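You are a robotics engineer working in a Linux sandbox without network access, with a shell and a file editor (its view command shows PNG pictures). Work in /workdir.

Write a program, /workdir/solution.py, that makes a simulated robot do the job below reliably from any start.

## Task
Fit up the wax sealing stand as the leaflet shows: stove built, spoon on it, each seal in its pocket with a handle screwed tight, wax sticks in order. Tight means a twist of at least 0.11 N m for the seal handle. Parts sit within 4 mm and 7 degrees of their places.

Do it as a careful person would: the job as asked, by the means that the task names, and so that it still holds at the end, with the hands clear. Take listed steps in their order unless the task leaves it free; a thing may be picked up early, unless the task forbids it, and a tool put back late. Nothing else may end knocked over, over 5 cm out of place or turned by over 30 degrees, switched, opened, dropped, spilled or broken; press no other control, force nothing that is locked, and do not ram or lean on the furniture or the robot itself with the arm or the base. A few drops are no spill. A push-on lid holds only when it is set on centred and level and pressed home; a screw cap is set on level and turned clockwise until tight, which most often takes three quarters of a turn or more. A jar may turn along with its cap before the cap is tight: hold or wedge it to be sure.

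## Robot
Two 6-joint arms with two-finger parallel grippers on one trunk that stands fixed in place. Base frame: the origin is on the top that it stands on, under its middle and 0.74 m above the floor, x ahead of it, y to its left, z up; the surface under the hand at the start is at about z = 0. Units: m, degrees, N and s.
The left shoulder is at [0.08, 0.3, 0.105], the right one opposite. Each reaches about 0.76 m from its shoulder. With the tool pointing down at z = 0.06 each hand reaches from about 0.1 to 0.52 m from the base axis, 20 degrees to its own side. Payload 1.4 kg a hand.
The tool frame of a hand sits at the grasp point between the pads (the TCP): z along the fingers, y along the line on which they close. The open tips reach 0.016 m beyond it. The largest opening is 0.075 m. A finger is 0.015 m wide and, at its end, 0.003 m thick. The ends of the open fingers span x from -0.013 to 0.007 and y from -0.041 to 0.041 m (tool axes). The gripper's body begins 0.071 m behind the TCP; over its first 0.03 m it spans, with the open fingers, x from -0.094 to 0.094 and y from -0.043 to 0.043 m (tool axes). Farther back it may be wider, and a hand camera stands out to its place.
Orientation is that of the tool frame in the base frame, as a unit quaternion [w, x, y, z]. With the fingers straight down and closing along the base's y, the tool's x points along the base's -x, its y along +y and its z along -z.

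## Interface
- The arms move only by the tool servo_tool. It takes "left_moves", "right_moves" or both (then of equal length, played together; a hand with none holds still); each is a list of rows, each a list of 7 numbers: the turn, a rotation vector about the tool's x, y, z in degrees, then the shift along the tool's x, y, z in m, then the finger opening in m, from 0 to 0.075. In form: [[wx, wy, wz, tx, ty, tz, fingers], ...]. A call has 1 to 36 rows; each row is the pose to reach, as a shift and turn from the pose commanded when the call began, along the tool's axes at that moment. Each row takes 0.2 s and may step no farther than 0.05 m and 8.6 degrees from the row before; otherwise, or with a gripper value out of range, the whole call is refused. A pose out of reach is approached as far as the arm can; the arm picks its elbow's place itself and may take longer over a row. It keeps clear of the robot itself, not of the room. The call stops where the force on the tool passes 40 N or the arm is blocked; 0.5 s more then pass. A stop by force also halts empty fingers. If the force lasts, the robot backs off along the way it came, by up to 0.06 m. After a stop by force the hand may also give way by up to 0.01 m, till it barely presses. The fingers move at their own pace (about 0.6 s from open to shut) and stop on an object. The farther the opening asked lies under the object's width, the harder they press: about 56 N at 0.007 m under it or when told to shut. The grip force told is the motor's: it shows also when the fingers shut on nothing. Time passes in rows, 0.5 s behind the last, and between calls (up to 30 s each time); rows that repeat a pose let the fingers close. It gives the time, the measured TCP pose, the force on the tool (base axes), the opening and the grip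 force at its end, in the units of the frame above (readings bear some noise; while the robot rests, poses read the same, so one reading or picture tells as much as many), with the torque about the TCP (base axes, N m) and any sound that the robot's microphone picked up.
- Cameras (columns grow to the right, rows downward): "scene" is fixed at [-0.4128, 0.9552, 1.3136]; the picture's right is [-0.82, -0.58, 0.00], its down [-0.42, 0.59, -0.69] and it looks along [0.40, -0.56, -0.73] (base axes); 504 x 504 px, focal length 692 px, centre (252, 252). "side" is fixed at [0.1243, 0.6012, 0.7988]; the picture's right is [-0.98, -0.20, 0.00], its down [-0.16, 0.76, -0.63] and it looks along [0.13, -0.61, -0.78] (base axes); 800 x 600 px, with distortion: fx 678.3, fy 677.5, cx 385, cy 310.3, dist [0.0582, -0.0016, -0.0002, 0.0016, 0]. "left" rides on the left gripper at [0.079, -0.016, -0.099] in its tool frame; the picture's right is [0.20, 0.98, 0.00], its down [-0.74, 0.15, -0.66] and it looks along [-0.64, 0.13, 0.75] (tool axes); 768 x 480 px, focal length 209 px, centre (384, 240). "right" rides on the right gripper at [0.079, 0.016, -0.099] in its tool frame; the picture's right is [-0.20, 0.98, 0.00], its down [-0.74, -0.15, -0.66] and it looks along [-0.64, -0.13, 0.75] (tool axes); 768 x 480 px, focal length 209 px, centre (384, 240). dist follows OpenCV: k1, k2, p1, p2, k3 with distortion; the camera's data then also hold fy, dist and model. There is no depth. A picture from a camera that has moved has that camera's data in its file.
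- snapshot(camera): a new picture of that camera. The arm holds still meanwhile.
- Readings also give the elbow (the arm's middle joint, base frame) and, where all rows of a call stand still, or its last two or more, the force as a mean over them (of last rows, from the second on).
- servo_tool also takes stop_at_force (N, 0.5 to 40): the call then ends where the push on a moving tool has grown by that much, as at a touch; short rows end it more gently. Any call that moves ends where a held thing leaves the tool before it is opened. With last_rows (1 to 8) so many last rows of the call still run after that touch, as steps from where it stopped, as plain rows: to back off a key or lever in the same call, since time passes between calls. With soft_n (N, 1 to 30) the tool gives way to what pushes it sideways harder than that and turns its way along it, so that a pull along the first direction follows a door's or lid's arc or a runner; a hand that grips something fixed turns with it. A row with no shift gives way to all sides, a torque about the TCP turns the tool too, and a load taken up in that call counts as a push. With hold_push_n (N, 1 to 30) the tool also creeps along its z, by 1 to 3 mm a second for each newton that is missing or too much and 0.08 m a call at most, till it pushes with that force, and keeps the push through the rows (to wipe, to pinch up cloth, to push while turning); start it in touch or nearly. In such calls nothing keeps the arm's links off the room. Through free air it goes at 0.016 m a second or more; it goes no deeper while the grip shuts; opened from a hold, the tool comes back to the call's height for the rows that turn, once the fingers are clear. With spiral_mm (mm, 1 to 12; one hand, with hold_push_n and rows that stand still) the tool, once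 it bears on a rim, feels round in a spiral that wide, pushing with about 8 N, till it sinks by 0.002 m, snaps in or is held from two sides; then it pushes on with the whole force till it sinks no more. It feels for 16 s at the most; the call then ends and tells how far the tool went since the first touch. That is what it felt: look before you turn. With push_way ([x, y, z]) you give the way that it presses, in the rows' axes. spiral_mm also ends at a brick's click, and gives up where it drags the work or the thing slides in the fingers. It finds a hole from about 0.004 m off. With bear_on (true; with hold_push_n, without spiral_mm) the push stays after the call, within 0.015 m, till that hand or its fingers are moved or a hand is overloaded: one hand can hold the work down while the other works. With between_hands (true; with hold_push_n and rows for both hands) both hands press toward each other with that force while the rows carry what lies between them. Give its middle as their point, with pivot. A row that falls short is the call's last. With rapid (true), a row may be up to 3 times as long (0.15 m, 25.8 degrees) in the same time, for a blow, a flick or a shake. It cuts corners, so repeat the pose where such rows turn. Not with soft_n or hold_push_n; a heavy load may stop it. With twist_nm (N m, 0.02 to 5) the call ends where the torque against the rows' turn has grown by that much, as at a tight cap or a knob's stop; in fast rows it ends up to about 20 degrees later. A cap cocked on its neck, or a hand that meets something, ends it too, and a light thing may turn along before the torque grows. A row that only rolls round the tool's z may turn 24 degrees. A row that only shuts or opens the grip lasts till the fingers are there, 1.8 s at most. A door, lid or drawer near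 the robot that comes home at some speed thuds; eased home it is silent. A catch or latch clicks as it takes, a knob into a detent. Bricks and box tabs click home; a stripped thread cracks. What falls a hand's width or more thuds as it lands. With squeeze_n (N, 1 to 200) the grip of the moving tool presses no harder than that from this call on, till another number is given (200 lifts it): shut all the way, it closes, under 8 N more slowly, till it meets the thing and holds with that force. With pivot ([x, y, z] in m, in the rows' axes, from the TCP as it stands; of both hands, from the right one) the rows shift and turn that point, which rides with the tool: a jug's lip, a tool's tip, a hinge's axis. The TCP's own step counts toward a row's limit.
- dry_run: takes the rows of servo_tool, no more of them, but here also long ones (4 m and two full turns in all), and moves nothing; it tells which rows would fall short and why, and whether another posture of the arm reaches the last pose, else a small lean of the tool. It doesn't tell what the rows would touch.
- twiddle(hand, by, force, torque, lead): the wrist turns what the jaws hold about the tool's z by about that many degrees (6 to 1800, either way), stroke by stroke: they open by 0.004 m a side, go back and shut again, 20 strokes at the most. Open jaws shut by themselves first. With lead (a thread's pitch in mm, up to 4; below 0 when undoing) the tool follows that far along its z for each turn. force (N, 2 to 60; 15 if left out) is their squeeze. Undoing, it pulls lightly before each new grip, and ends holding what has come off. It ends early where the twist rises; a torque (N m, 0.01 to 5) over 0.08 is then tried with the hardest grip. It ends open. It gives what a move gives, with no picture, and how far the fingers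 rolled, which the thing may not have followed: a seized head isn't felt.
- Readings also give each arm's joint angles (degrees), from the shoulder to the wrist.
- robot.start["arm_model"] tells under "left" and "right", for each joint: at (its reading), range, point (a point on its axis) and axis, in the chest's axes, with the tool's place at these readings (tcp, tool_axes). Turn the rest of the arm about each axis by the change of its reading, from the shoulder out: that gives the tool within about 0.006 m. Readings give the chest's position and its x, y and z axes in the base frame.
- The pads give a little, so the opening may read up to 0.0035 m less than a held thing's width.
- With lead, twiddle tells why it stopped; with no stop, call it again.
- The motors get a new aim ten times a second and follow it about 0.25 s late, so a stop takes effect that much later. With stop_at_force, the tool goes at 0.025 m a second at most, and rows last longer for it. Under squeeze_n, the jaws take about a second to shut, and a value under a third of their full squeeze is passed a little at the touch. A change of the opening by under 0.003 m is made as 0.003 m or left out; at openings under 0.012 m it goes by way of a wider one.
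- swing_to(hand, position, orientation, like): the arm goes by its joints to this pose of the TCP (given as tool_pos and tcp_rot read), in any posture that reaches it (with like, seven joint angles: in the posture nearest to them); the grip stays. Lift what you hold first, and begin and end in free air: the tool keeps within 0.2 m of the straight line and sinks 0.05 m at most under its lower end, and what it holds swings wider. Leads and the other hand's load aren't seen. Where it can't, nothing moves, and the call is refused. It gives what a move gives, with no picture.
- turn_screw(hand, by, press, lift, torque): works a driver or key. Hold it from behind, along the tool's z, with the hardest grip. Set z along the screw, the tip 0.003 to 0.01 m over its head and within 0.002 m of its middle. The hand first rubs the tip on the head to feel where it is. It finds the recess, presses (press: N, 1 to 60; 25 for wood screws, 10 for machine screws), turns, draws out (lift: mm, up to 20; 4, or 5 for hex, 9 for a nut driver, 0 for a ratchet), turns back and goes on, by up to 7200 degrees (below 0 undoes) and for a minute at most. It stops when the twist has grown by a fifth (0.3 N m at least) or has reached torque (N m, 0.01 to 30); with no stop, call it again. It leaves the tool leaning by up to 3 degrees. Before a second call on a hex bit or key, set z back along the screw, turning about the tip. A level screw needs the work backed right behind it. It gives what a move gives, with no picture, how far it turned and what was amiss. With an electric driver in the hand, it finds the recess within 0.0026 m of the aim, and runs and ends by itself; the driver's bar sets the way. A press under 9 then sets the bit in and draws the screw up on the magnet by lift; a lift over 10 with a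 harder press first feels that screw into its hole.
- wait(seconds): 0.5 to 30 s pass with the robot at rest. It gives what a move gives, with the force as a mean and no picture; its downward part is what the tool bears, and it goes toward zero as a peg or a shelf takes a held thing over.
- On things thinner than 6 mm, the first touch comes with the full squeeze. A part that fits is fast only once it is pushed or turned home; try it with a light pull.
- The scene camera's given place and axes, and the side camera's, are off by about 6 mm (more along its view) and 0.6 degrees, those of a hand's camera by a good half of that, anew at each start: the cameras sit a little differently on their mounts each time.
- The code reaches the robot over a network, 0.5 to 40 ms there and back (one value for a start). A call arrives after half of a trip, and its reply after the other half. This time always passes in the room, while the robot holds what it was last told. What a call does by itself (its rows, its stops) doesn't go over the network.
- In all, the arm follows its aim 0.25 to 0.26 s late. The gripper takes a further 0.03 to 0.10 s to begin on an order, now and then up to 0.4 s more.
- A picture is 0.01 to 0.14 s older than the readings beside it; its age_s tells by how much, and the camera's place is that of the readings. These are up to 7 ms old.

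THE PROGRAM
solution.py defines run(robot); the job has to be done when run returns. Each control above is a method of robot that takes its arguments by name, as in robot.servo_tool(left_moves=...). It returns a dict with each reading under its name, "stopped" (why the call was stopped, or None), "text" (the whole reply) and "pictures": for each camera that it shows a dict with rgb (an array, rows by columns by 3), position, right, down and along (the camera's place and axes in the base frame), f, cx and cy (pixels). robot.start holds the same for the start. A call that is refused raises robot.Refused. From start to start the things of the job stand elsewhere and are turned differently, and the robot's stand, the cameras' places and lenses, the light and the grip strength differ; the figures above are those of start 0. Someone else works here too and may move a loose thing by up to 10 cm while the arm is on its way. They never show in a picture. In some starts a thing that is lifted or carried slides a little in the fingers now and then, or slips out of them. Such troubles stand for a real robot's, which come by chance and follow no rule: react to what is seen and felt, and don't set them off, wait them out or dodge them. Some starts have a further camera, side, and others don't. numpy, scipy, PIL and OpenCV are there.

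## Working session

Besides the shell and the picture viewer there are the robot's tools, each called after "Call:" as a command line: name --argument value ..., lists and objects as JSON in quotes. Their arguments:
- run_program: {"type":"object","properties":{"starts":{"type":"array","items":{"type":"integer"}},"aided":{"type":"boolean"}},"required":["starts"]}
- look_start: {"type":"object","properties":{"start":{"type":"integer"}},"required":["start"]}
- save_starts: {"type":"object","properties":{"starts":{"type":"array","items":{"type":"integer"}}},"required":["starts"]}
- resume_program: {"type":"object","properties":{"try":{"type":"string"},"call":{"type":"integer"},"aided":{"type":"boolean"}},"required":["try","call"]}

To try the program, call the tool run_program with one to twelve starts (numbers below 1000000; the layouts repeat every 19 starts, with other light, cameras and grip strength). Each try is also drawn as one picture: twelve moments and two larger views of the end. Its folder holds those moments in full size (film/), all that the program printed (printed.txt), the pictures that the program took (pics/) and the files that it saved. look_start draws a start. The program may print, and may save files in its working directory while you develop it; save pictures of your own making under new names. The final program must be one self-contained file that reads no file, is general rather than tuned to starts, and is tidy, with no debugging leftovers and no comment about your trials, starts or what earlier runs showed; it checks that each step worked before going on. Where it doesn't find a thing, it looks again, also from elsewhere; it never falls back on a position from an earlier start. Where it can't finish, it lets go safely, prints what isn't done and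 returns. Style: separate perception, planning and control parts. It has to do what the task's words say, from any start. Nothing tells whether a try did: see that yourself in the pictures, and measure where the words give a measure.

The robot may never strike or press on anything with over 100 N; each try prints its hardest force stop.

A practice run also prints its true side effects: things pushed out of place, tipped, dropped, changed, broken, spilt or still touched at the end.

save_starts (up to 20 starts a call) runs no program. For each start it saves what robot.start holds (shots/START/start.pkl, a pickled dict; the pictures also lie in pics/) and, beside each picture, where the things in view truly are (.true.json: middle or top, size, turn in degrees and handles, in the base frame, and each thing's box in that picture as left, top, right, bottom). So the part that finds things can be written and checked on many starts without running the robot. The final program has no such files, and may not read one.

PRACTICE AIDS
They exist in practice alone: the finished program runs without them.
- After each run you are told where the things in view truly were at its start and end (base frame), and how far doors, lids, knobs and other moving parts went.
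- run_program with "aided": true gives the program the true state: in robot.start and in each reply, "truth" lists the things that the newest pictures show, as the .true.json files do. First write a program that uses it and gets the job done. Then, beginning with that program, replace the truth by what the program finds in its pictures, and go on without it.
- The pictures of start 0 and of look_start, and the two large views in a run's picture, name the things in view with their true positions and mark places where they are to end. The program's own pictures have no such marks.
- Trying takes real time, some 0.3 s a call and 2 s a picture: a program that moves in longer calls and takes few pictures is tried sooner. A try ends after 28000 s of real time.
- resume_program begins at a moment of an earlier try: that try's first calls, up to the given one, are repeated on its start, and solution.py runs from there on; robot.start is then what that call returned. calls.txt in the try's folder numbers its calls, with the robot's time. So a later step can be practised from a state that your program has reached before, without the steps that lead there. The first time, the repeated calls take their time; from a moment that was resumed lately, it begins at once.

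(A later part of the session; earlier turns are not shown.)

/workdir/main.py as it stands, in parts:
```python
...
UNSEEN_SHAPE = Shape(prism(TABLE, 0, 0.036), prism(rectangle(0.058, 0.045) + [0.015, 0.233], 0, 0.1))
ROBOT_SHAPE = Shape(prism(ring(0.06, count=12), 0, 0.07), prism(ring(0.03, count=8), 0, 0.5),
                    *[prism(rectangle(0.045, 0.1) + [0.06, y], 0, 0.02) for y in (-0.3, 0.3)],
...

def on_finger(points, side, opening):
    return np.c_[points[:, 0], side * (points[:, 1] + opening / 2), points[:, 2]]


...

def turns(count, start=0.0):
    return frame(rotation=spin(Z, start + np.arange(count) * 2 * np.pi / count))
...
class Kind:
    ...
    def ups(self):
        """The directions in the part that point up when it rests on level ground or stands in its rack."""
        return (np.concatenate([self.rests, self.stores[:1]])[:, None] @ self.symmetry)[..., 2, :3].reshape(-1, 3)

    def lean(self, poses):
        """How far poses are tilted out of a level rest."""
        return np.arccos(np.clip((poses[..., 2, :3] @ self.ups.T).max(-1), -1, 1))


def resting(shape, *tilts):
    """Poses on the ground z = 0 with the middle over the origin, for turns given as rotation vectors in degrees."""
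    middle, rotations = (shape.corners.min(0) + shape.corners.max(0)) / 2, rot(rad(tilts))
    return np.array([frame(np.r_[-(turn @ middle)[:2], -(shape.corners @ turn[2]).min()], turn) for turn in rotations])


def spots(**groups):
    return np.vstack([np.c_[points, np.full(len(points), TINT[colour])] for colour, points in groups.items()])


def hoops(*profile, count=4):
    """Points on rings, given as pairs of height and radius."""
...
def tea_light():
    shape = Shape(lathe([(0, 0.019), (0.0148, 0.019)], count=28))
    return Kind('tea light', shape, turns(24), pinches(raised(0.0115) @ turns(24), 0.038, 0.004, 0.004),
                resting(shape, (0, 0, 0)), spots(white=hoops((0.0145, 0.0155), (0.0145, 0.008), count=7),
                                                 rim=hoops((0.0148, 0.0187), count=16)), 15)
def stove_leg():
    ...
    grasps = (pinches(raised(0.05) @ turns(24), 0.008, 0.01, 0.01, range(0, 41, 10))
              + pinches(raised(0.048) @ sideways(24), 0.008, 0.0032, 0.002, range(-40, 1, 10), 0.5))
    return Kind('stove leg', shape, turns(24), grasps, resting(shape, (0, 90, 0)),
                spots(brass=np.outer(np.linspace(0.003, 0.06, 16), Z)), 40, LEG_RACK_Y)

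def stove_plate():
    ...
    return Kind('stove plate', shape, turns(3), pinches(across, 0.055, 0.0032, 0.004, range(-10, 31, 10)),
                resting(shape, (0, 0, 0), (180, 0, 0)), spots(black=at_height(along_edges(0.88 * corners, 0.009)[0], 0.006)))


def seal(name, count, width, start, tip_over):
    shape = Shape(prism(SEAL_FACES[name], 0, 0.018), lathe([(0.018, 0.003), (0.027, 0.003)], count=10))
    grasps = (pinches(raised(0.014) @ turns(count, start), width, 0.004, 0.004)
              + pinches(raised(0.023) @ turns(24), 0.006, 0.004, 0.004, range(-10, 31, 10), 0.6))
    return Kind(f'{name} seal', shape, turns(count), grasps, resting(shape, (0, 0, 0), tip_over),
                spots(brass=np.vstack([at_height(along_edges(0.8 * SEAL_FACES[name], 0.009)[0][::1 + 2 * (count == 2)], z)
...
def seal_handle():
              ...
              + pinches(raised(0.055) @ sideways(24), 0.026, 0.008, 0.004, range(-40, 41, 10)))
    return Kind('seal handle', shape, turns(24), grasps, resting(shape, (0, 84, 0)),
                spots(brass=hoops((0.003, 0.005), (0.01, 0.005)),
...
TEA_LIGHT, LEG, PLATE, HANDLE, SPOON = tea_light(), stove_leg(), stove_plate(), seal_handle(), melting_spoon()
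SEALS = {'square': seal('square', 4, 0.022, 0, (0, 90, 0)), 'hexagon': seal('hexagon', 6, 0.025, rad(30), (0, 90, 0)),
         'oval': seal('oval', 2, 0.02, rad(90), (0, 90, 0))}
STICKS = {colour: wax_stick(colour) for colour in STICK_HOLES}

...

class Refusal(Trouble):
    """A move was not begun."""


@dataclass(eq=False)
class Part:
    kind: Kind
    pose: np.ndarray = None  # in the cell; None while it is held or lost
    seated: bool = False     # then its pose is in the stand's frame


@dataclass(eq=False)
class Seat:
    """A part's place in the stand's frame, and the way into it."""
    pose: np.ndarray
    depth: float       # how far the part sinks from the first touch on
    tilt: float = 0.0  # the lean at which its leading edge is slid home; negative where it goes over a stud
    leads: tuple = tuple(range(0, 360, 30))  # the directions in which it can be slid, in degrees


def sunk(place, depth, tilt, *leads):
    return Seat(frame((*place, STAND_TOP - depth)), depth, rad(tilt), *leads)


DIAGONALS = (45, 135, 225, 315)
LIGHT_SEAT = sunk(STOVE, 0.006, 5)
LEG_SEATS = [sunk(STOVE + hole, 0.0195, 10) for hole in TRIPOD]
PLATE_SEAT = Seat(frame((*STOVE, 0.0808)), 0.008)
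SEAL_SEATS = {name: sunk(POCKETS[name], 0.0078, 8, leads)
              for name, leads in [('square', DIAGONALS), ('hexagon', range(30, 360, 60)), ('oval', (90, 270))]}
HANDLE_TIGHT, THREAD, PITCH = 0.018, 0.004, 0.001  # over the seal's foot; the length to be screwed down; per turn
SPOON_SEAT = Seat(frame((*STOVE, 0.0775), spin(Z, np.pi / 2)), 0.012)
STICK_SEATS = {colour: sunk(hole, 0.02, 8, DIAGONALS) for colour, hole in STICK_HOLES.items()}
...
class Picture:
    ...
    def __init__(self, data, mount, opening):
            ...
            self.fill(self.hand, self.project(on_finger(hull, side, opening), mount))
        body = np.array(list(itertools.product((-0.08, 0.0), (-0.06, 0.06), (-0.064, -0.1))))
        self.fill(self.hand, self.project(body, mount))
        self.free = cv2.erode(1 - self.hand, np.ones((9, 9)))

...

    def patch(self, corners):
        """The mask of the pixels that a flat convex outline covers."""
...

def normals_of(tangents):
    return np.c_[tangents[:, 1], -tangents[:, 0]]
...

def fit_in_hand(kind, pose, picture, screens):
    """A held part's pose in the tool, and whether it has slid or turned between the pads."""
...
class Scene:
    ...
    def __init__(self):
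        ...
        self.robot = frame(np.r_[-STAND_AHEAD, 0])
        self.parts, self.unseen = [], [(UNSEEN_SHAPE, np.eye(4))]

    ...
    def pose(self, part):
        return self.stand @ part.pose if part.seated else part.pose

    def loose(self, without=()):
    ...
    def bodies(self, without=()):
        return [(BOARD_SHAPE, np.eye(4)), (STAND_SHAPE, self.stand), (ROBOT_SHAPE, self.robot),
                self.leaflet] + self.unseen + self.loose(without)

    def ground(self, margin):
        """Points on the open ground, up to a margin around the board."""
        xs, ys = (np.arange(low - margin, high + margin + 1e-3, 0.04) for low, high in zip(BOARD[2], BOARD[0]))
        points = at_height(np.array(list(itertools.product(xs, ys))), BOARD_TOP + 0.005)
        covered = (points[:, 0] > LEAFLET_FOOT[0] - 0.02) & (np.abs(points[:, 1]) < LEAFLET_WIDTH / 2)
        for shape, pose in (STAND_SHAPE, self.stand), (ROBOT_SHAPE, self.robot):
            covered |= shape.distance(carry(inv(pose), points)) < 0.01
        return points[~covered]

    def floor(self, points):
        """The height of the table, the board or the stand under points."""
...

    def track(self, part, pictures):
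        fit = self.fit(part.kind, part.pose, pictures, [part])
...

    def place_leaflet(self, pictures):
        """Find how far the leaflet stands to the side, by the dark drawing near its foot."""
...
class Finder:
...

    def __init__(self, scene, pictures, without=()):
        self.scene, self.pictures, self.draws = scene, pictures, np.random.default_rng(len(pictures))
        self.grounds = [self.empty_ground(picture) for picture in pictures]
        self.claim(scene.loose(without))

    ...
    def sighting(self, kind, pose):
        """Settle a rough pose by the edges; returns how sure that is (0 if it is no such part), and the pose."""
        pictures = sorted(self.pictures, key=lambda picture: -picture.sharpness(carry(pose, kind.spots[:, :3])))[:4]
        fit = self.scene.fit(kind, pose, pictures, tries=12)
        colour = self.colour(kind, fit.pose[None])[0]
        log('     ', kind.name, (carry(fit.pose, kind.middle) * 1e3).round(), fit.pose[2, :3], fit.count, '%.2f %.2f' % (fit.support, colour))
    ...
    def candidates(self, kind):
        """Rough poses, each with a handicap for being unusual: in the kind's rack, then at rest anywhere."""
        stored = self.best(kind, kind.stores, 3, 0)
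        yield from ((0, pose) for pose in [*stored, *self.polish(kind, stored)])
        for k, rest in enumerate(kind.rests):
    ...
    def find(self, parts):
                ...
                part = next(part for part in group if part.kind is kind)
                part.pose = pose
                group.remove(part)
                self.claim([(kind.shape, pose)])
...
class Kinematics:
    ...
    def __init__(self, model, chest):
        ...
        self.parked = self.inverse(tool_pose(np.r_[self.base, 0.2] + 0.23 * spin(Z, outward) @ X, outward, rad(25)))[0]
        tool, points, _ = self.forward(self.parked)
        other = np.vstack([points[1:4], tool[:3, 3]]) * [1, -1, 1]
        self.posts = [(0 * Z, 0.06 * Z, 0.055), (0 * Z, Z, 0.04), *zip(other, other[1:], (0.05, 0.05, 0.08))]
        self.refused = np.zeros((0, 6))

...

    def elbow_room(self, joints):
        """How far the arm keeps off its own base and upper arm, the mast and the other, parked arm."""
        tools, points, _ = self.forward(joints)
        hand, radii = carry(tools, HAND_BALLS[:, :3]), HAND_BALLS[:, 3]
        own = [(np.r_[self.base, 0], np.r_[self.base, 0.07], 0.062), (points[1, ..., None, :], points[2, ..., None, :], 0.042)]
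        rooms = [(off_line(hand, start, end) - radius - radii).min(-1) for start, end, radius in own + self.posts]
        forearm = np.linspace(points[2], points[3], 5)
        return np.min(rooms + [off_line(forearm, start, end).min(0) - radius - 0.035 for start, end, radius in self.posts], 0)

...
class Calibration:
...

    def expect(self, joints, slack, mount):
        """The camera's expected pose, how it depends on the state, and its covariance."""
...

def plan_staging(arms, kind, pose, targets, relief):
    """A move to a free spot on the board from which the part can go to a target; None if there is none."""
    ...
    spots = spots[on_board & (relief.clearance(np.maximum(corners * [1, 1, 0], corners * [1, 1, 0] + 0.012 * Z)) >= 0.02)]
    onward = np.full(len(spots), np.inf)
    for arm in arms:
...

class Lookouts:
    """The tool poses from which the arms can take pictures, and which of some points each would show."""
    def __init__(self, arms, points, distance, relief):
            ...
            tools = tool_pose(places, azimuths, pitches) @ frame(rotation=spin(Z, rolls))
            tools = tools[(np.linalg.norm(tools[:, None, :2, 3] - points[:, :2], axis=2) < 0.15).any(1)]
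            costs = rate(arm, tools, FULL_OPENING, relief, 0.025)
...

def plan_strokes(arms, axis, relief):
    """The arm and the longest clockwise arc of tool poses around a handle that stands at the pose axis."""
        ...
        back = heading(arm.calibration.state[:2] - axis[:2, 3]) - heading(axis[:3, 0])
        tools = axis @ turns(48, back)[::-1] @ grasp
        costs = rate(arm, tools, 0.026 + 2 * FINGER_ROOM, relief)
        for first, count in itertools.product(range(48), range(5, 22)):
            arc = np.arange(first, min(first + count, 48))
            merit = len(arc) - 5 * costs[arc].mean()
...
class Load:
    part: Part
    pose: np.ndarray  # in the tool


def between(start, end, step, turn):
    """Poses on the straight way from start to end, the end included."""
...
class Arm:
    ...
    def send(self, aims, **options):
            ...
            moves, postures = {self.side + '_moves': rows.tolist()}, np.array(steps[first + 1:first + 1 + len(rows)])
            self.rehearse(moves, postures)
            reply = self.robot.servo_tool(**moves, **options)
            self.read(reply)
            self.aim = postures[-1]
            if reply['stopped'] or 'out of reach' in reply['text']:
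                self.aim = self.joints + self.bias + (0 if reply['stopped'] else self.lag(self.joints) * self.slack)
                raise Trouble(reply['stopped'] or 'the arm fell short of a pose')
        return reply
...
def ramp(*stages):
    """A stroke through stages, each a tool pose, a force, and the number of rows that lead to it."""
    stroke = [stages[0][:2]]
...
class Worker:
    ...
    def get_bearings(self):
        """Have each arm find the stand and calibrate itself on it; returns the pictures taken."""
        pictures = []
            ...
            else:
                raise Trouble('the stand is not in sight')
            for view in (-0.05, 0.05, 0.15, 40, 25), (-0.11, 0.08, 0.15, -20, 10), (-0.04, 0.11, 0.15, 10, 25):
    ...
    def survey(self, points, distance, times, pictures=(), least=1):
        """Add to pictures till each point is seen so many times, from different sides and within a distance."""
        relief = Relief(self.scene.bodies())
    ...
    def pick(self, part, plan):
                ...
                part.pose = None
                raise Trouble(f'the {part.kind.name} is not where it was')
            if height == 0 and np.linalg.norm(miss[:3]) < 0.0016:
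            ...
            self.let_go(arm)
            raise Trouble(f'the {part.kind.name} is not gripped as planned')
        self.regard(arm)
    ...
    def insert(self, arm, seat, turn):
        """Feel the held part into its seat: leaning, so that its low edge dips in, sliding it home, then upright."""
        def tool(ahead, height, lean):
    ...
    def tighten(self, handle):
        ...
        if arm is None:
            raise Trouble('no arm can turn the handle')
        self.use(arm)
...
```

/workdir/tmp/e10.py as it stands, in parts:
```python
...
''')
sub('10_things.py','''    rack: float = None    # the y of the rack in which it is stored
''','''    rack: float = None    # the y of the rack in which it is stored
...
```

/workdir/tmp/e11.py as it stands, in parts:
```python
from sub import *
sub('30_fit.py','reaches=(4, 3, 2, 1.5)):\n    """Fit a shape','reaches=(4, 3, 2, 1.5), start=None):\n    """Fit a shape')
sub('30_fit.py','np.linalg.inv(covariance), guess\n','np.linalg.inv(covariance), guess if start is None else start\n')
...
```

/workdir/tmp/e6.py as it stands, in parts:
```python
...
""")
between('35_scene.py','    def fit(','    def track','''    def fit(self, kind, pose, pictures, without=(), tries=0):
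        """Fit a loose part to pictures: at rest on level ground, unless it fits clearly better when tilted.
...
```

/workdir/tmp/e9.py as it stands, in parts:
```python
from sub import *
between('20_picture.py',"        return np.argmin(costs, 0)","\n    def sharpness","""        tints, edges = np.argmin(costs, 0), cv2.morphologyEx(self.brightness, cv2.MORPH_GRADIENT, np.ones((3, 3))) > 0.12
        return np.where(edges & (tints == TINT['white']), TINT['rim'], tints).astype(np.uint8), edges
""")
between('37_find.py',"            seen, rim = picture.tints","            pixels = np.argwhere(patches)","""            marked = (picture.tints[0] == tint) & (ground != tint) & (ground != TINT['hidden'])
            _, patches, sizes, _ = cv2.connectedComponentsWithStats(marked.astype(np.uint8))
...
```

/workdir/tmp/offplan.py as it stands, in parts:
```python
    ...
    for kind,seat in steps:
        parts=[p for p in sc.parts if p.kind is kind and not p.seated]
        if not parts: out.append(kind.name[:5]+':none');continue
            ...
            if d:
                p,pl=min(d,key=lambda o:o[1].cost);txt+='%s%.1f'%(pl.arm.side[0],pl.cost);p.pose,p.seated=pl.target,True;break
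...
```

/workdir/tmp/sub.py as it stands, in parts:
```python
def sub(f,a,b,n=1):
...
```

```bash
cd /workdir; cp -r src tmp/src_ctx5; cat > tmp/e1.py <<'EOF'
from sub import *
f='10_things.py'
sub(f,'''ROBOT_SHAPE =''','''SURROUNDS_SHAPE = Shape(*[prism(rectangle(0.5, 0.05) + [-0.1, y], 0, 0.6) for y in (-0.63, 0.63)])  # never looked at
ROBOT_SHAPE =''')
sub(f,'''        """The directions in the part that point up when it rests on level ground or stands in its rack."""
        return (np.concatenate([self.rests, self.stores[:1]])[:, None] @ self.symmetry)[..., 2, :3].reshape(-1, 3)
''','''        """The directions in the part that point up when it rests on level ground."""
        return (self.rests[:, None] @ self.symmetry)[..., 2, :3].reshape(-1, 3)
''')
sub(f,'''        return np.arccos(np.clip((poses[..., 2, :3] @ self.ups.T).max(-1), -1, 1))
''','''        return np.arccos(np.clip((poses[..., 2, :3] @ self.ups.T).max(-1), -1, 1))

    def aligned(self, pose, like):
        """Of the poses in which it looks as it does in one, the nearest to another."""
        turn = inv(pose) @ like
        angle = np.arctan2(turn[1, 0] - turn[0, 1], turn[0, 0] + turn[1, 1])
        left = 0 if len(self.symmetry) == ROUND else wrap(angle, 2 * np.pi / len(self.symmetry))
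        return pose @ frame(rotation=spin(Z, angle - left))

    def near(self, pose, other, shift, turn):
        """Whether two poses agree within a shift of the middle and a turn in degrees."""
        miss = gap(self.aligned(pose, other) @ frame(self.middle), other @ frame(self.middle))
        return np.linalg.norm(miss[:3]) < shift and np.linalg.norm(miss[3:]) < rad(turn)
''')
sub(f,'''def turns(count, start=0.0):''','''ROUND = 24  # so many turns stand for all turns of a round part


def turns(count, start=0.0):''')
s=open('/workdir/src/'+f).read().replace('turns(24)','turns(ROUND)').replace('sideways(24)','sideways(ROUND)');open('/workdir/src/'+f,'w').write(s)
sub(f,"grasps, resting(shape, (0, 90, 0)),\n                spots(brass","grasps, resting(shape, (0, 90, 0), (0, 0, 0)),\n                spots(brass")
sub(f,"grasps, resting(shape, (0, 90, 0)),\n                spots(**","grasps, resting(shape, (0, 90, 0), (0, 0, 0)),\n                spots(**")
sub(f,"resting(shape, (0, 84, 0))","resting(shape, (0, 84, 0), (0, 0, 0))")
sub(f,"resting(shape, (0, 0, 0), (180, 0, 0))","resting(shape, (0, 0, 0))")
sub(f,"def seal(name, count, width, start, tip_over):","def seal(name, count, width, start):")
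sub(f,"0.006, 0.004, 0.004, range(-10, 31, 10), 0.6))","0.006, 0.004, 0.004, range(-10, 31, 10), 0.6)\n              + pinches(raised(0.012) @ sideways(count), np.ptp(SEAL_FACES[name][:, 1]), 0.004, 0.004, range(-50, -19, 10), 1))")
sub(f,"resting(shape, (0, 0, 0), tip_over)","resting(shape, (0, 0, 0), (0, 90, 0))")
between(f,"SEALS = {","STICKS =","""SEALS = {'square': seal('square', 4, 0.022, 0), 'hexagon': seal('hexagon', 6, 0.025, rad(30)),
         'oval': seal('oval', 2, 0.02, rad(90))}
""")
between(f,"class Refusal",'def sunk','''class Refusal(Trouble):
    """A move was not begun."""


@dataclass(eq=False)
class Seat:
    """A part's place in the stand's frame, and the way into it."""
    pose: np.ndarray
    depth: float       # how far the part sinks from the first touch on
    tilt: float = 0.0  # the lean at which its leading edge is slid home; negative where it goes over a stud
    leads: tuple = tuple(range(0, 360, 30))  # the directions in which it can be slid, in degrees
    thread: float = 0.0  # how far it is then screwed down

    def snapped(self, kind, pose):
        """The pose in this seat that a pose comes close to; None if there is none."""
        exact = kind.aligned(shifted(self.pose, np.clip(pose[2, 3] - self.pose[2, 3], -self.thread, 0) * Z), pose)
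        return exact if kind.near(pose, exact, 0.0025, 6 if self.thread else 4.5) else None


@dataclass(eq=False)
class Part:
    kind: Kind
    pose: np.ndarray = None  # in the cell, or in the stand's frame if it has a seat; None while it is held or lost
    seat: Seat = None
    last: np.ndarray = None  # its pose in the cell when it was lost
    tight: bool = False


''')
between(f,"HANDLE_TIGHT, THREAD","SPOON_SEAT","""HANDLE_SEATS = {name: Seat(seat.pose @ raised(0.022), 0.005, -rad(8), thread=0.004) for name, seat in SEAL_SEATS.items()}
THREAD_PITCH = 0.001
""")

f='20_picture.py'
sub(f,'''    def patch(self, corners):''','''    def leave_out(self, hulls):
        """Take no notice of the pixels that some convex things cover."""
        mask = np.zeros_like(self.hand)
        for hull in hulls:
            self.fill(mask, self.project(hull))
        self.free &= cv2.erode(1 - mask, np.ones((5, 5)))

    def patch(self, corners):''')
sub(f,'''        body = np.array(list(itertools.product((-0.08, 0.0), (-0.06, 0.06), (-0.064, -0.1))))
        self.fill(self.hand, self.project(body, mount))
''','''        self.fill(self.hand, self.project(BODY_HULL, mount))
''')
sub(f,'''def normals_of(''','''def sharpest(pictures, kind, pose):
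    """The few pictures that show a part at a pose best."""
    return sorted(pictures, key=lambda picture: -picture.sharpness(carry(pose, kind.spots[:, :3])))[:4]


def normals_of(''')
sub('10_things.py','''

def on_finger''','''BODY_HULL = np.array(list(itertools.product((-0.08, 0.0), (-0.06, 0.06), (-0.064, -0.1))))


def on_finger''')

f='30_fit.py'
between(f,'def fit_in_hand',None,'''def fit_in_hand(kind, pose, views, screens, tries):
    """Fit a held part, all in the tool's frame: where it was, or from some tries as if it had slid between the pads."""
    def attempt(slide, turn, **options):
        covariance = doubt([slide, 0.0003, slide], [0.5, turn, 0.5], lever=-pose[:3, 3])
        if kind.roller is not None:
            covariance += doubt([0] * 3, [2 * turn, 0, 0], pose[:3, :3], pose[:3, :3] @ kind.roller)
        if options:
            options['start'] = nudged(options['start'], draws.multivariate_normal(np.zeros(6), covariance / 2))
        return fit_shape(kind.shape, pose, covariance, views, screens, **options)

    kept = best = attempt(0.0007, 1.5)
    draws = np.random.default_rng(0)
    for _ in range(tries * (kept.support < 0.7)):
        fit = attempt(0.004, 8, start=best.pose, reaches=(8, 5, 3, 2, 1.5))
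        best = fit if fit.support > best.support and fit.count > 0.7 * kept.count else best
    return best if best.support > kept.support + 0.1 / len(views) ** 2 else kept


''')

f='35_scene.py'
sub(f,"self.parts, self.unseen = [], [(UNSEEN_SHAPE, np.eye(4))]","""self.unseen = [(UNSEEN_SHAPE, np.eye(4))]
        # Parts that are sought together are found in this order, the plainest first.
        self.parts = [Part(kind) for kind in (*STICKS.values(), *[LEG] * 3, *[HANDLE] * 3, SPOON, PLATE, *SEALS.values(), TEA_LIGHT)]""")
sub(f,'''        return self.stand @ part.pose if part.seated else part.pose
''','''        return self.stand @ part.pose if part.seat else part.pose

    def lose(self, part, last):
        part.pose, part.seat, part.last, part.tight = None, None, last, False

    def occupant(self, seat):
        return next((part for part in self.parts if part.seat is seat), None)

    def accept(self, part, seat):
        """Count a loose part as seated if it is where a seat would have it."""
        exact = None if part.pose is None else seat.snapped(part.kind, inv(self.stand) @ part.pose)
        if exact is not None:
            part.pose, part.seat = exact, seat
        return exact is not None
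''')
sub(f,'''(ROBOT_SHAPE, self.robot),
                self.leaflet]''','''(ROBOT_SHAPE, self.robot),
                (SURROUNDS_SHAPE, np.eye(4)), self.leaflet]''')
between(f,"    def ground(","    def floor",'''    def ground(self, margin):
        """Points just over the open ground, up to a margin around the board."""
        xs, ys = (np.arange(low - margin, high + margin + 1e-3, 0.04) for low, high in zip(BOARD[2], BOARD[0]))
        points = at_height(np.array(list(itertools.product(xs, ys))), 0)
        points[:, 2] = np.maximum(self.floor(points), BOARD_TOP) + 0.005
        covered = (points[:, 0] > LEAFLET_FOOT[0] - 0.02) & (np.abs(points[:, 1]) < LEAFLET_WIDTH / 2)
        return points[~covered & (ROBOT_SHAPE.distance(carry(inv(self.robot), points)) > 0.01)]

''')
between(f,"    def track(","    def place_leaflet",'''    def track(self, part, pictures, tries=8):
        """Bring a part up to date by pictures. It is lost if they belie it, and loose if it has left its seat."""
        kind, pose, seat = part.kind, self.pose(part), part.seat
        fit = self.fit(kind, pose, sharpest(pictures, kind, pose), [part], tries)
        log('    track', kind.name, fmt(gap(kind.aligned(fit.pose, pose), pose)), fit.count, '%.2f' % fit.support)
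        if fit.count < 15:
            return
        if fit.support < 0.3:
            return self.lose(part, pose)
        part.pose, part.seat = kind.aligned(fit.pose, pose), None
        if not (seat and self.accept(part, seat)):
            part.tight = False

''')

f='37_find.py'
sub(f,'''        pictures = sorted(self.pictures, key=lambda picture: -picture.sharpness(carry(pose, kind.spots[:, :3])))[:4]
        fit = self.scene.fit(kind, pose, pictures, tries=12)
''','''        fit = self.scene.fit(kind, pose, sharpest(self.pictures, kind, pose), tries=12)
''')
sub(f,'''        """Rough poses, each with a handicap for being unusual: in the kind's rack, then at rest anywhere."""
        stored = self.best(kind, kind.stores, 3, 0)
''','''        """Rough poses, each with a handicap for being unusual: in the rack or where last seen, then at rest anywhere."""
        lasts = [part.last for part in self.scene.parts if part.kind is kind and part.last is not None]
        stored = self.best(kind, np.reshape([*kind.stores, *lasts], (-1, 4, 4)), 3, 0)
''')
sub(f,"part.pose = pose\n","part.pose, part.last = kind.aligned(pose, frame(rotation=spin(Z, heading(pose[:3, 2]))) @ LYING), None\n")
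sub(f,'''    def __init__(self, scene, pictures, without=()):''','''    def __init__(self, scene, pictures):''')
sub(f,"scene.loose(without))","scene.loose())")

f='40_kin.py'
between(f,"        tool, points, _ = self.forward(self.parked)","        self.refused",'''        self.other = []  # the other arm's capsules
''')
sub(f,'''    def elbow_room(self, joints):
        """How far the arm keeps off its own base and upper arm, the mast and the other, parked arm."""
        tools, points, _ = self.forward(joints)
''','''    def capsules(self, joints):
        """The arm's links and hand, each as two ends and a radius."""
        tool, points, _ = self.forward(joints)
        hand = carry(tool, [(-0.085, 0, -0.085), (0.088, 0, -0.107), (-0.043, 0, -0.1), (0, 0, 0)])
        return [(*points[1:3], 0.05), (*points[2:4], 0.05), (points[3], hand[2], 0.06), (*hand[:2], 0.08), (*hand[2:], 0.06)]

    def elbow_room(self, joints):
        """How far the arm keeps off its own base and upper arm, the mast and the other arm."""
        tools, points, _ = self.forward(joints)
        posts = [(0 * Z, 0.06 * Z, 0.055), (0 * Z, Z, 0.04)] + self.other
''')
sub(f,"own + self.posts","own + posts");sub(f,"in self.posts]","in posts]")
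sub(f,'''    def expect(self''','''    def doubt_base(self, shift):
        """Allow that the board, which carries the cell frame, has been shoved."""
        self.covariance[[0, 1, 5], [0, 1, 5]] += np.square([shift, shift, shift / 0.4])

    def expect(self''')

f='45_plan.py'
between(f,"def plan_staging","    onward = ",'''def free_places(kind, rests, relief):
    """Poses on free spots of the board, for a part that rests in one of some ways."""
    spots = frame([(x, y, BOARD_TOP) for x in np.arange(-0.18, 0.07, 0.04) for y in np.arange(-0.34, 0.35, 0.04)])
    places = (spots[:, None, None] @ turns(12)[:, None] @ rests).reshape(-1, 4, 4)
    corners = carry(places, kind.shape.corners) * [1, 1, 0]
    on_board = ((corners[..., :2] < BOARD[0]) & (corners[..., :2] > BOARD[2])).all((1, 2))
    return places[on_board & (relief.clearance(corners + 0.012 * Z) >= 0.02)]


def plan_aside(arm, relief):
    """A pose near by at which the held part can be put down, resting as usual if it can."""
    kind, grasp = arm.load.part.kind, inv(arm.load.pose)
    for rest in kind.rests:
        upward = (rest @ kind.symmetry @ grasp)[:, 2]
        places = free_places(kind, rest @ kind.symmetry[[np.argmin(np.abs(upward[:, 1]) + upward[:, 2])]], relief)
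        costs = rate_grasps(arm, places @ grasp, arm.opening, relief) + 3 * np.linalg.norm((places - arm.held)[:, :2, 3], axis=1)
        if np.isfinite(costs).any():
            return places[costs.argmin()]
    raise Trouble(f'there is no place to put the {kind.name} down')


def plan_staging(arms, kind, pose, targets, relief):
    """A move to a free spot on the board from which the part can go to a target; None if there is none."""
    spots = free_places(kind, kind.rests[:1], relief)
''')
between(f,"class Lookouts","            tools = tools[(np.linalg",'''def camera_stations(arm):
    """Tool poses all over an arm's side of the table."""
    grid = itertools.product(rad(np.arange(-90, 91, 15)), np.arange(0.12, 0.45, 0.06), (0.06, 0.1, 0.15),
                             rad(np.arange(-100, 101, 25)), rad([-15, 0, 15, 30]))
    azimuths, radii, heights, rolls, pitches = np.transpose(list(grid))
    places = np.c_[arm.calibration.state[:2] + radii[:, None] * spin(Z, azimuths)[:, :2, 0], heights]
    return tool_pose(places, azimuths, pitches) @ frame(rotation=spin(Z, rolls))


def plan_side_views(arm, holder, relief):
    """Tool poses from which an arm sees the part in the holder's hand along the closing line, the best first."""
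    tools, middle = camera_stations(arm), carry(holder.held, holder.load.part.kind.middle)
    eyes, pixels = carry(tools, arm.mount[:3, 3]), arm.blank.project(middle[None], tools @ arm.mount)[:, 0]
    balls = HAND_BALLS[HAND_BALLS[:, 3] > 0.01]
    hidden = (off_line(carry(holder.tool, balls[:, :3]), middle, eyes[:, None]) < balls[:, 3] + 0.01).any(1)
    merits = np.abs(unit(eyes - middle) @ holder.tool[:3, 1]) / np.linalg.norm(eyes - middle, axis=1)
    usable = (merits > 1.5) & ~hidden & arm.blank.within(cv2.erode(arm.blank.free, np.ones((91, 91)), borderValue=0), pixels)
    tools, merits = tools[usable], merits[usable] - 0.5 * rate(arm, tools[usable], FULL_OPENING, relief, 0.025)
    merits[~(arm.kinematics.elbow_room(arm.calibration.joints_for(tools)[0]) > 0.02)] = -np.inf
    return tools[np.argsort(-merits)[:np.isfinite(merits).sum()]]


class Lookouts:
    """The tool poses from which the arms can take pictures, and which of some points each would show."""

    def __init__(self, arms, points, distance, relief):
        self.points, self.distance, columns = points, distance, []
        for arm in arms:
            tools = camera_stations(arm)
''')

f='60_arm.py'
sub(f,'''    pose: np.ndarray  # in the tool
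''','''    pose: np.ndarray  # in the tool
    opening: float
    doubtful: bool = False  # it may have slid
''')
sub(f,'''            self.rehearse(moves, postures)
            reply = self.robot.servo_tool(**moves, **options)
''','''            try:
                self.rehearse(moves, postures)
                reply = self.robot.servo_tool(**moves, **options)
            except self.robot.Refused as refusal:
                raise Refusal(str(refusal)) from refusal
''')
sub(f,'''                raise Trouble(reply['stopped']''','''                log('  STOP', reply['stopped'], '|', reply['text'][:200], self.opening, self.force)
                raise Trouble(reply['stopped']''')
EOF
./py tmp/e1.py
cat > src/70_skills.py <<'EOF'
def ramp(*stages):
    """A stroke through stages, each a tool pose, a force, and the number of rows that lead to it."""
    stroke = [stages[0][:2]]
    for (start, before, _), (end, after, rows) in zip(stages, stages[1:]):
        stroke += [(nudged(start, gap(end, start) * share), before + (after - before) * share)
                   for share in np.arange(1, rows + 1) / rows]
    return stroke


class Worker:
    """The two arms, the first at work and the second parked, and what they can do with a part."""

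    PUSH = 2.0  # N: enough to feel a part into its seat, too little to shove the stand
    EMPTY = 0.003  # the opening under which the fingers hold nothing
    TWIST, SCREW_SQUEEZE = 0.13, 25  # N m over the free twist; N, at which the pads slip before a thread is overloaded
    # How far from its last place a part is sought, how far beyond the board, and from what distance.
    SEARCHES = (0.13, 0.05, 0.28), (0.24, 0.09, 0.24), (np.inf, 0.05, 0.31), (np.inf, 0.13, 0.23)

    def __init__(self, robot, scene):
        self.scene = scene
        self.arms = [Arm(robot, side, scene) for side in ('right', 'left')]
        self.expect_parked()

    # ---- getting about

    def expect_parked(self):
        for arm, other in self.arms, self.arms[::-1]:
            arm.kinematics.other = other.kinematics.capsules(other.kinematics.parked)

    def park(self, arm):
        if np.abs(arm.kinematics.parked - arm.joints).max() > rad(5):
            arm.follow(plan_route(arm, arm.kinematics.parked, arm.fingers, Relief(self.scene.bodies())))

    def use(self, arm):
        if arm is not self.arms[0]:
            self.park(self.arms[0])
            self.arms.reverse()

    def get_bearings(self):
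        """Have each arm find the stand and calibrate itself on it; returns the pictures taken."""
        pictures = []
        for arm in self.arms:
            arm.follow(joint_steps(arm.joints, arm.kinematics.rest - rad([0, 16, -6, 0, 0, 0])))
        for arm in self.arms[::-1]:
            side = np.sign(arm.kinematics.base[1])

            def move(x, y, z, roll, pitch):
                yaw = heading(np.array([x, side * y]) - arm.calibration.state[:2]) + side * rad(roll)
                arm.follow(joint_steps(arm.joints, arm.path_of(tool_pose((x, side * y, z), yaw, rad(pitch)))))

            for view in (-0.06, 0.13, 0.17, 10, 10), (-0.09, 0.05, 0.18, 20, 15), (-0.08, 0.2, 0.18, -20, 15):
                move(*view)
                if arm.find_stand():
                    break
            else:
                raise Trouble('the stand is not in sight')
            for view in (-0.05, 0.05, 0.15, 40, 25), (-0.11, 0.08, 0.15, -20, 10), (-0.04, 0.11, 0.15, 10, 25):
                move(*view)
                pictures.append(arm.look())
            self.scene.robot = frame(np.r_[arm.calibration.state[:2] - arm.kinematics.base, 0])
            if arm is not self.arms[0]:
                self.park(arm)
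        return pictures

    # ---- looking around

    def survey(self, points, distance, times, pictures=(), least=1):
        """Add to pictures till each point is seen so many times, from different sides and within a distance."""
        lookouts = Lookouts(self.arms, points, distance, Relief(self.scene.bodies()))
        pictures = [picture for picture in pictures if picture.located]
        for picture in pictures:
            lookouts.note(picture)
        while len(pictures) < 30 and (lookout := lookouts.next(self.arms[0], times, least)):
            arm, tool = lookout
            try:
                self.use(arm)
                arm.fingers = FULL_OPENING
                arm.travel(tool)
            except Refusal:
                continue
            if arm.look().located:
                pictures.append(arm.picture)
                lookouts.note(arm.picture)
        log(' survey', len(points), distance, len(pictures), (lookouts.counts < times).sum())
        return pictures

    def review(self, parts):
        """Look at some parts afresh; returns the pictures."""
        parts = [part for part in parts if part.pose is not None]
        if not parts:
            return []
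        pictures = self.survey(np.array([carry(self.scene.pose(part), part.kind.middle) for part in parts]), 0.24, 2)
        for part in parts if pictures else ():
            self.scene.track(part, pictures)
        return pictures

    def seek(self, parts, pictures=()):
        """Look for those of some parts that are lost: near where they were, then everywhere."""
        for radius, margin, distance in self.SEARCHES:
            lost, points = [part for part in parts if part.pose is None], self.scene.ground(margin)
            apart = np.min([np.linalg.norm(points[:, :2] - part.last[:2, 3], axis=1) for part in lost if part.last is not None]
                           + [np.full(len(points), np.inf)], 0)
            if lost and (apart <= radius).any():
                pictures = self.survey(points[apart <= radius], distance, 1, pictures, 2)
                if pictures:
                    Finder(self.scene, pictures).find(lost)
                log(' seek', radius, [(p.kind.name, p.pose is not None and (carry(p.pose, p.kind.middle) * 1e3).round(), p.pose is not None and true_at(p, self.scene)) for p in lost])
                pictures = ()
        for part in parts:
            part.last = None

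    # ---- taking, holding and letting go

    def pick(self, part, plan):
        arm, pictures, planned = plan.arm, [], part.pose
        self.use(arm)
        arm.fingers = min(plan.width + 2 * FINGER_ROOM, FULL_OPENING)
        arm.travel(backed(part.pose @ plan.grasp, HOVER))
        for height in (HOVER, 0.012, 0, 0, 0):
            if pictures:
                arm.line(backed(part.pose @ plan.grasp, height))
            pictures.append(arm.look())
            self.scene.track(part, pictures, 8 * (height == HOVER))
            if part.pose is None or not part.kind.near(part.pose, planned, 0.005, 12):
                raise Trouble(f'the {part.kind.name} is not where it was')
            miss = gap(arm.tool, backed(part.pose @ plan.grasp, height))
            log('  pick', height, fmt(miss), pictures[-1].counts)
            if height == 0 and np.linalg.norm(miss[:3]) < 0.0016:
                break
        arm.grip(0, part.kind.squeeze)
        arm.load = Load(part, inv(arm.tool) @ part.pose, arm.opening)
        arm.load.pose[1, 3] -= carry(arm.load.pose, plan.grasp[:3, 3])[1]
        part.pose = None
        log('  gripped', arm.opening, plan.width)
        if not -0.0045 < arm.opening - plan.width < 0.002:
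            self.let_go(arm)
            raise Trouble(f'the {part.kind.name} is not gripped as planned')
        self.regard(arm, arm.look(), 0)
        arm.line(backed(arm.tool, 0.008), backed(arm.tool, HOVER), step=0.008)
        self.regard(arm, arm.look())

    def fit_load(self, arm, views, tries):
        """Fit the held part to pictures, given with their cameras' poses in the tool."""
        screens = [(shape, inv(arm.tool) @ pose) for shape, pose in self.scene.screens(arm.held)]
        return fit_in_hand(arm.load.part.kind, arm.load.pose, views, screens, tries)

    def regard(self, arm, picture, tries=20):
        """See by the hand's own camera whether the held part has slid."""
        load = arm.load
        if arm.opening < self.EMPTY:
            raise Trouble(f'the {load.part.kind.name} has slipped out')
        fit = self.fit_load(arm, [(picture, picture.mount)], tries)
        slide = np.linalg.norm(carry(fit.pose - load.pose, load.part.kind.shape.corners), axis=1).max()
        load.doubtful |= slide > 0.0015 or (tries > 0 and fit.support < 0.3) or abs(arm.opening - load.opening) > 0.0015
        log('   in hand', fmt(gap(fit.pose, load.pose)), fit.count, '%.2f' % fit.support, '%.1f' % (slide * 1e3), arm.opening, 'DOUBT' * int(load.doubtful), true_held(arm, fit.pose))
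        load.pose, load.opening = fit.pose, arm.opening

    def witness(self, arm):
        """Have the other arm look at the held part from the side: the hand's own camera cannot tell how far it slid."""
        other, load, views = self.arms[1], arm.load, [(arm.picture, arm.picture.mount)]
        other.kinematics.other, other.fingers = arm.kinematics.capsules(arm.joints), FULL_OPENING
        load.part.pose = arm.held
        for tool in plan_side_views(other, arm, Relief(self.scene.bodies()))[:20:4]:
            try:
                other.travel(tool)
            except Refusal:
                continue
            picture = other.look()
            camera = inv(arm.tool) @ picture.pose
            hulls = [on_finger(hull, np.sign(camera[1, 3]), arm.opening) for hull in FINGER_HULLS] + [BODY_HULL]
            picture.leave_out(carry(arm.tool, hull) for hull in hulls)
            if picture.located:
                views.append((picture, camera))
                break
        self.park(other)
        self.expect_parked()
        load.part.pose = None
        fit = self.fit_load(arm, views, 60)
        log('   WITNESS', len(views), (views[-1][1][:3, 3] * 1e3).round(), fmt(gap(fit.pose, load.pose)), fit.count, '%.2f' % fit.support, true_held(arm, fit.pose))
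        load.pose, load.doubtful = fit.pose, False
        if fit.support < 0.25:
            raise Trouble(f'it is not clear how the {load.part.kind.name} sits in the hand')

    def let_go(self, arm):
        """Open the fingers, back off, and see where the part has come to rest."""
        part, part.pose = arm.load.part, arm.held
        arm.load = None
        arm.grip(max(arm.opening, 0.008) + 0.002 + 2 * FINGER_ROOM)
        first = arm.look()
        self.back_off(arm)
        self.scene.track(part, [first, arm.look()])

    @staticmethod
    def back_off(arm):
        for height in (HOVER, 0.02, 0.01):
            try:
                return arm.line(backed(arm.tool, height), step=0.008)
            except Refusal:
                continue

    def set_down(self, arm, target):
        """Put the held part on the board at a pose."""
        arm.travel(backed(target @ inv(arm.load.pose), 0.015))
        self.regard(arm, arm.look())
        tool = target @ inv(arm.load.pose)
        arm.press(ramp((arm.tool, 0 * Z, 0), (shifted(tool, 0.003 * Z), 0 * Z, 3), (tool, -Z, 3), (tool, 0 * Z, 1)), 0 * Z)
        self.let_go(arm)

    def free_hands(self):
        """Get the working hand clear and empty, and the other arm parked."""
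        arm = self.arms[0]
        self.park(self.arms[1])
        self.expect_parked()
        if arm.load:
            arm.load.part.pose = None
            arm.grip(0, arm.load.part.kind.squeeze)
            if arm.opening < self.EMPTY:
                self.scene.lose(arm.load.part, arm.held)
                arm.load = None
        if not arm.load and arm.fingers == 0:
            arm.grip(arm.opening + 2 * FINGER_ROOM)
        if arm.tool[2, 3] < 0.14:
            self.back_off(arm)
        if arm.load:
            self.set_down(arm, plan_aside(arm, Relief(self.scene.bodies())))

    def recover(self, place):
        """After trouble at a place: free the hands, see what has become of the parts around, and seek the lost ones."""
        self.scene.landmarks.doubt_stand(0.002)
        for arm in self.arms:
            arm.calibration.doubt_base(0.001)
        self.free_hands()
        pictures = self.review([part for part in self.scene.parts if part.pose is not None
                                and np.linalg.norm(self.scene.pose(part)[:2, 3] - place[:2]) < 0.12])
        self.seek([part for part in self.scene.parts if part.last is not None], pictures)

    # ---- fitting

    def insert(self, arm, seat, turn):
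        """Feel the held part into its seat: leaning, so that its low edge dips in, sliding it home, then upright."""
        def tool(ahead, height, lean):
            return feeling_pose(self.scene.stand @ seat.pose @ turn, seat, lead, ahead, height, lean) @ inv(load.pose)

        load, back, push = arm.load, -0.002 * bool(seat.tilt), -self.PUSH * Z
        clear = 0.003 + np.abs(np.sin(seat.tilt)) * np.abs(load.part.kind.shape.solids[0].rings[0]).max()
        for attempt in range(5):
            leads = plan_lead(arm, seat, self.scene.stand @ seat.pose @ turn, Relief(self.scene.bodies()))
            lead = leads[attempt % len(leads)]
            (arm.line if attempt else arm.travel)(tool(back, clear + 0.008 + 0.006 * load.doubtful, 1))
            self.regard(arm, arm.look())
            if load.doubtful or FORCE_WITNESS:
                self.witness(arm)
            arm.settle(lambda: tool(back, clear, 1), 0.0016 if seat.tilt else 0.001)
            self.regard(arm, arm.picture)
            log('  hover', deg(heading(lead)).round(), fmt(gap(arm.tool, tool(back, clear, 1))), arm.picture.counts, self.scene.landmarks.stand * 1e3)
            if load.doubtful:
                continue
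            slide, foot = self.PUSH * lead * bool(seat.tilt), load.pose[:3, 3]
            stages = [(arm.tool, 0 * Z, 0), (tool(back, 0, 1), 0 * Z, 2), (tool(back, 0, 1), push, 2)]
            if seat.tilt:
                stages += [(tool(0.0005, -0.001, 1), push + slide, 6), (tool(0.0005, -0.003, 0), push + slide / 3, 6)]
            arm.press(ramp(*stages, (tool(0, -min(seat.depth, 0.006), 0), push, 3)), foot)
            self.scene.landmarks.doubt_stand(0.001)
            self.regard(arm, arm.look(), 0)
            log('  felt', fmt(gap(arm.tool, tool(0, 0, 0))), arm.force, self.scene.landmarks.stand * 1e3)
            if gap(arm.tool, tool(0, 0, 0))[2] < -min(0.0025, seat.depth / 2):
                arm.press(ramp((arm.tool, push, 0), (tool(0, -seat.depth, 0), push, 2 + int(seat.depth / 0.004))), foot)
                arm.look()
                log('  down', fmt(gap(arm.tool, tool(0, 0, 0))), arm.force, self.scene.landmarks.stand * 1e3)
                arm.press(ramp((arm.tool, push, 0), (arm.tool, 0 * Z, 2)), foot)
                return
            arm.press(ramp((arm.tool, push, 0), (arm.tool, 0 * Z, 1), (shifted(arm.tool, 0.008 * Z), 0 * Z, 3)), foot)
            load.doubtful |= attempt == 1
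        raise Trouble(f'the {load.part.kind.name} does not go in')

    def tighten(self, handle):
        """Screw a handle down stroke by stroke, till two strokes in a row meet the twist."""
        arm, arc = plan_strokes(self.arms, self.scene.pose(handle), Relief(self.scene.bodies([handle])))
        if arm is None:
            raise Trouble('no arm can turn the handle')
        self.use(arm)
        opening = arm.fingers = 0.026 + 2 * FINGER_ROOM
        arm.travel(backed(self.scene.pose(handle) @ arc[0], 0.025))
        arm.look()
        log('  strokes', arm.side, len(arc), deg(arm.path_of(self.scene.pose(handle) @ arc[[0, -1]])).round().tolist())
        arm.settle(lambda: self.scene.pose(handle) @ arc[0], 0.0025)
        bulb, bottom = carry(inv(arc[0]), 0.055 * Z), handle.seat.pose[2, 3] - handle.seat.thread
        turned_by, firm, free = 0, 0, []
        while turned_by < 6 and firm < 2:
            stroke = arc[:6] if firm else arc
            miss = gap(arm.tool, self.scene.pose(handle) @ arc[0])
            arm.grip(0, self.SCREW_SQUEEZE)
            if not 0.021 < arm.opening < 0.028:
                raise Trouble('the handle is not gripped as planned')
            arm.press([(tool, -Z) for tool in self.scene.pose(handle) @ stroke], bulb)
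            firm = firm + 1 if arm.moment[2] - np.median(free or 0) > self.TWIST else 0
            free += [arm.moment[2]] * (not firm)
            log('   stroke', '%.2f' % turned_by, fmt(miss), arm.opening, '%.2f' % arm.moment[2], self.scene.landmarks.stand * 1e3, true_at(handle, self.scene))
            arm.grip(opening)
            self.scene.landmarks.doubt_stand(0.0003)
            share = (len(stroke) - 1) / STROKE_STEPS
            turned_by, handle.pose[2, 3] = turned_by + share, max(bottom, handle.pose[2, 3] - share * THREAD_PITCH)
            if firm < 2:
                arm.follow(arm.path_of(self.scene.pose(handle) @ stroke[-2::-1]))
            arm.look()
        beside = arm.picture
        self.back_off(arm)
        self.scene.track(handle, [beside, arm.look()])
        handle.tight = firm == 2 and handle.seat is not None and handle.pose[2, 3] < bottom + 0.0025
        if not handle.tight:
            raise Trouble('the handle does not screw down tight')


EOF
cat > src/80_job.py <<'EOF'
# ================================================================================================= the job's steps

@dataclass(eq=False)
class Step:
    kind: Kind
    seat: Seat
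    needs: tuple = ()  # seats that have to be filled first
    failures: int = 0


class Job:
    MOST_FAILURES = 8

    def __init__(self, robot):
        self.scene = Scene()
        self.worker = Worker(robot, self.scene)
        self.upset = None  # where trouble came up that is not yet cleared
        # In the leaflet's order; of the legs, the far one goes in first.
        self.steps = [Step(TEA_LIGHT, LIGHT_SEAT),
                      *[Step(LEG, seat) for seat in sorted(LEG_SEATS, key=lambda seat: -seat.pose[0, 3])],
                      Step(PLATE, PLATE_SEAT, (LIGHT_SEAT, *LEG_SEATS)),
                      *[Step(SEALS[name], seat) for name, seat in SEAL_SEATS.items()],
                      *[Step(HANDLE, seat, (SEAL_SEATS[name],)) for name, seat in HANDLE_SEATS.items()],
                      Step(SPOON, SPOON_SEAT, (PLATE_SEAT,)),
                      *[Step(STICKS[colour], seat) for colour, seat in STICK_SEATS.items()]]

    def is_done(self, step):
        part = self.scene.occupant(step.seat)
        return part is not None and (part.tight or not step.seat.thread)

    def next_step(self):
        return next((step for step in self.steps if not self.is_done(step) and step.failures < self.MOST_FAILURES
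                     and all(map(self.scene.occupant, step.needs))), None)

    def take_stock(self):
        pictures = self.worker.survey(self.scene.ground(0.05), 0.31, 1, self.worker.get_bearings(), 3)
        self.scene.place_leaflet(pictures)
        Finder(self.scene, pictures).find(self.scene.parts)
        log('stock', [(p.kind.name, p.pose is not None and (carry(p.pose, p.kind.middle) * 1e3).round(), p.pose is not None and true_at(p, self.scene)) for p in self.scene.parts])
        self.worker.seek(self.scene.parts)
        self.scene.unseen = []

    def at_hand(self, kind):
        """The loose parts of a kind; they are sought if none is known."""
        parts = [part for part in self.scene.parts if part.kind is kind and not part.seat]
        if all(part.pose is None for part in parts):
            self.worker.seek(parts)
        if all(part.pose is None for part in parts):
            raise Trouble(f'no {kind.name} is to be found')
        return [part for part in parts if part.pose is not None]

    def plan(self, kind, seat):
        """The part that goes to a seat most easily, and the plan for it; one is staged first if none can go."""
        arms = self.worker.arms
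        for _ in range(3):
            targets = self.scene.stand @ seat.pose @ kind.symmetry
            reliefs = {part: Relief(self.scene.bodies([part])) for part in self.at_hand(kind)}
            for planner in plan_move, plan_staging:
                plans = [(part, planner(arms, kind, part.pose, targets, relief)) for part, relief in reliefs.items()]
                part, plan = min(plans, key=lambda option: option[1].cost if option[1] else np.inf)
                if plan:
                    break
            else:
                break
            if planner is plan_move:
                return part, plan
            log(' staging', part.kind.name, plan.arm.side, plan.target[:3, 3] * 1e3)
            self.worker.pick(part, plan)
            self.worker.set_down(plan.arm, plan.target)
        self.worker.review(reliefs)
        raise Trouble(f'there is no way to take the {kind.name} to its place')

    def fit(self, kind, seat):
        """Bring a loose part of a kind to its seat."""
        if any(self.scene.accept(part, seat) for part in self.at_hand(kind)):
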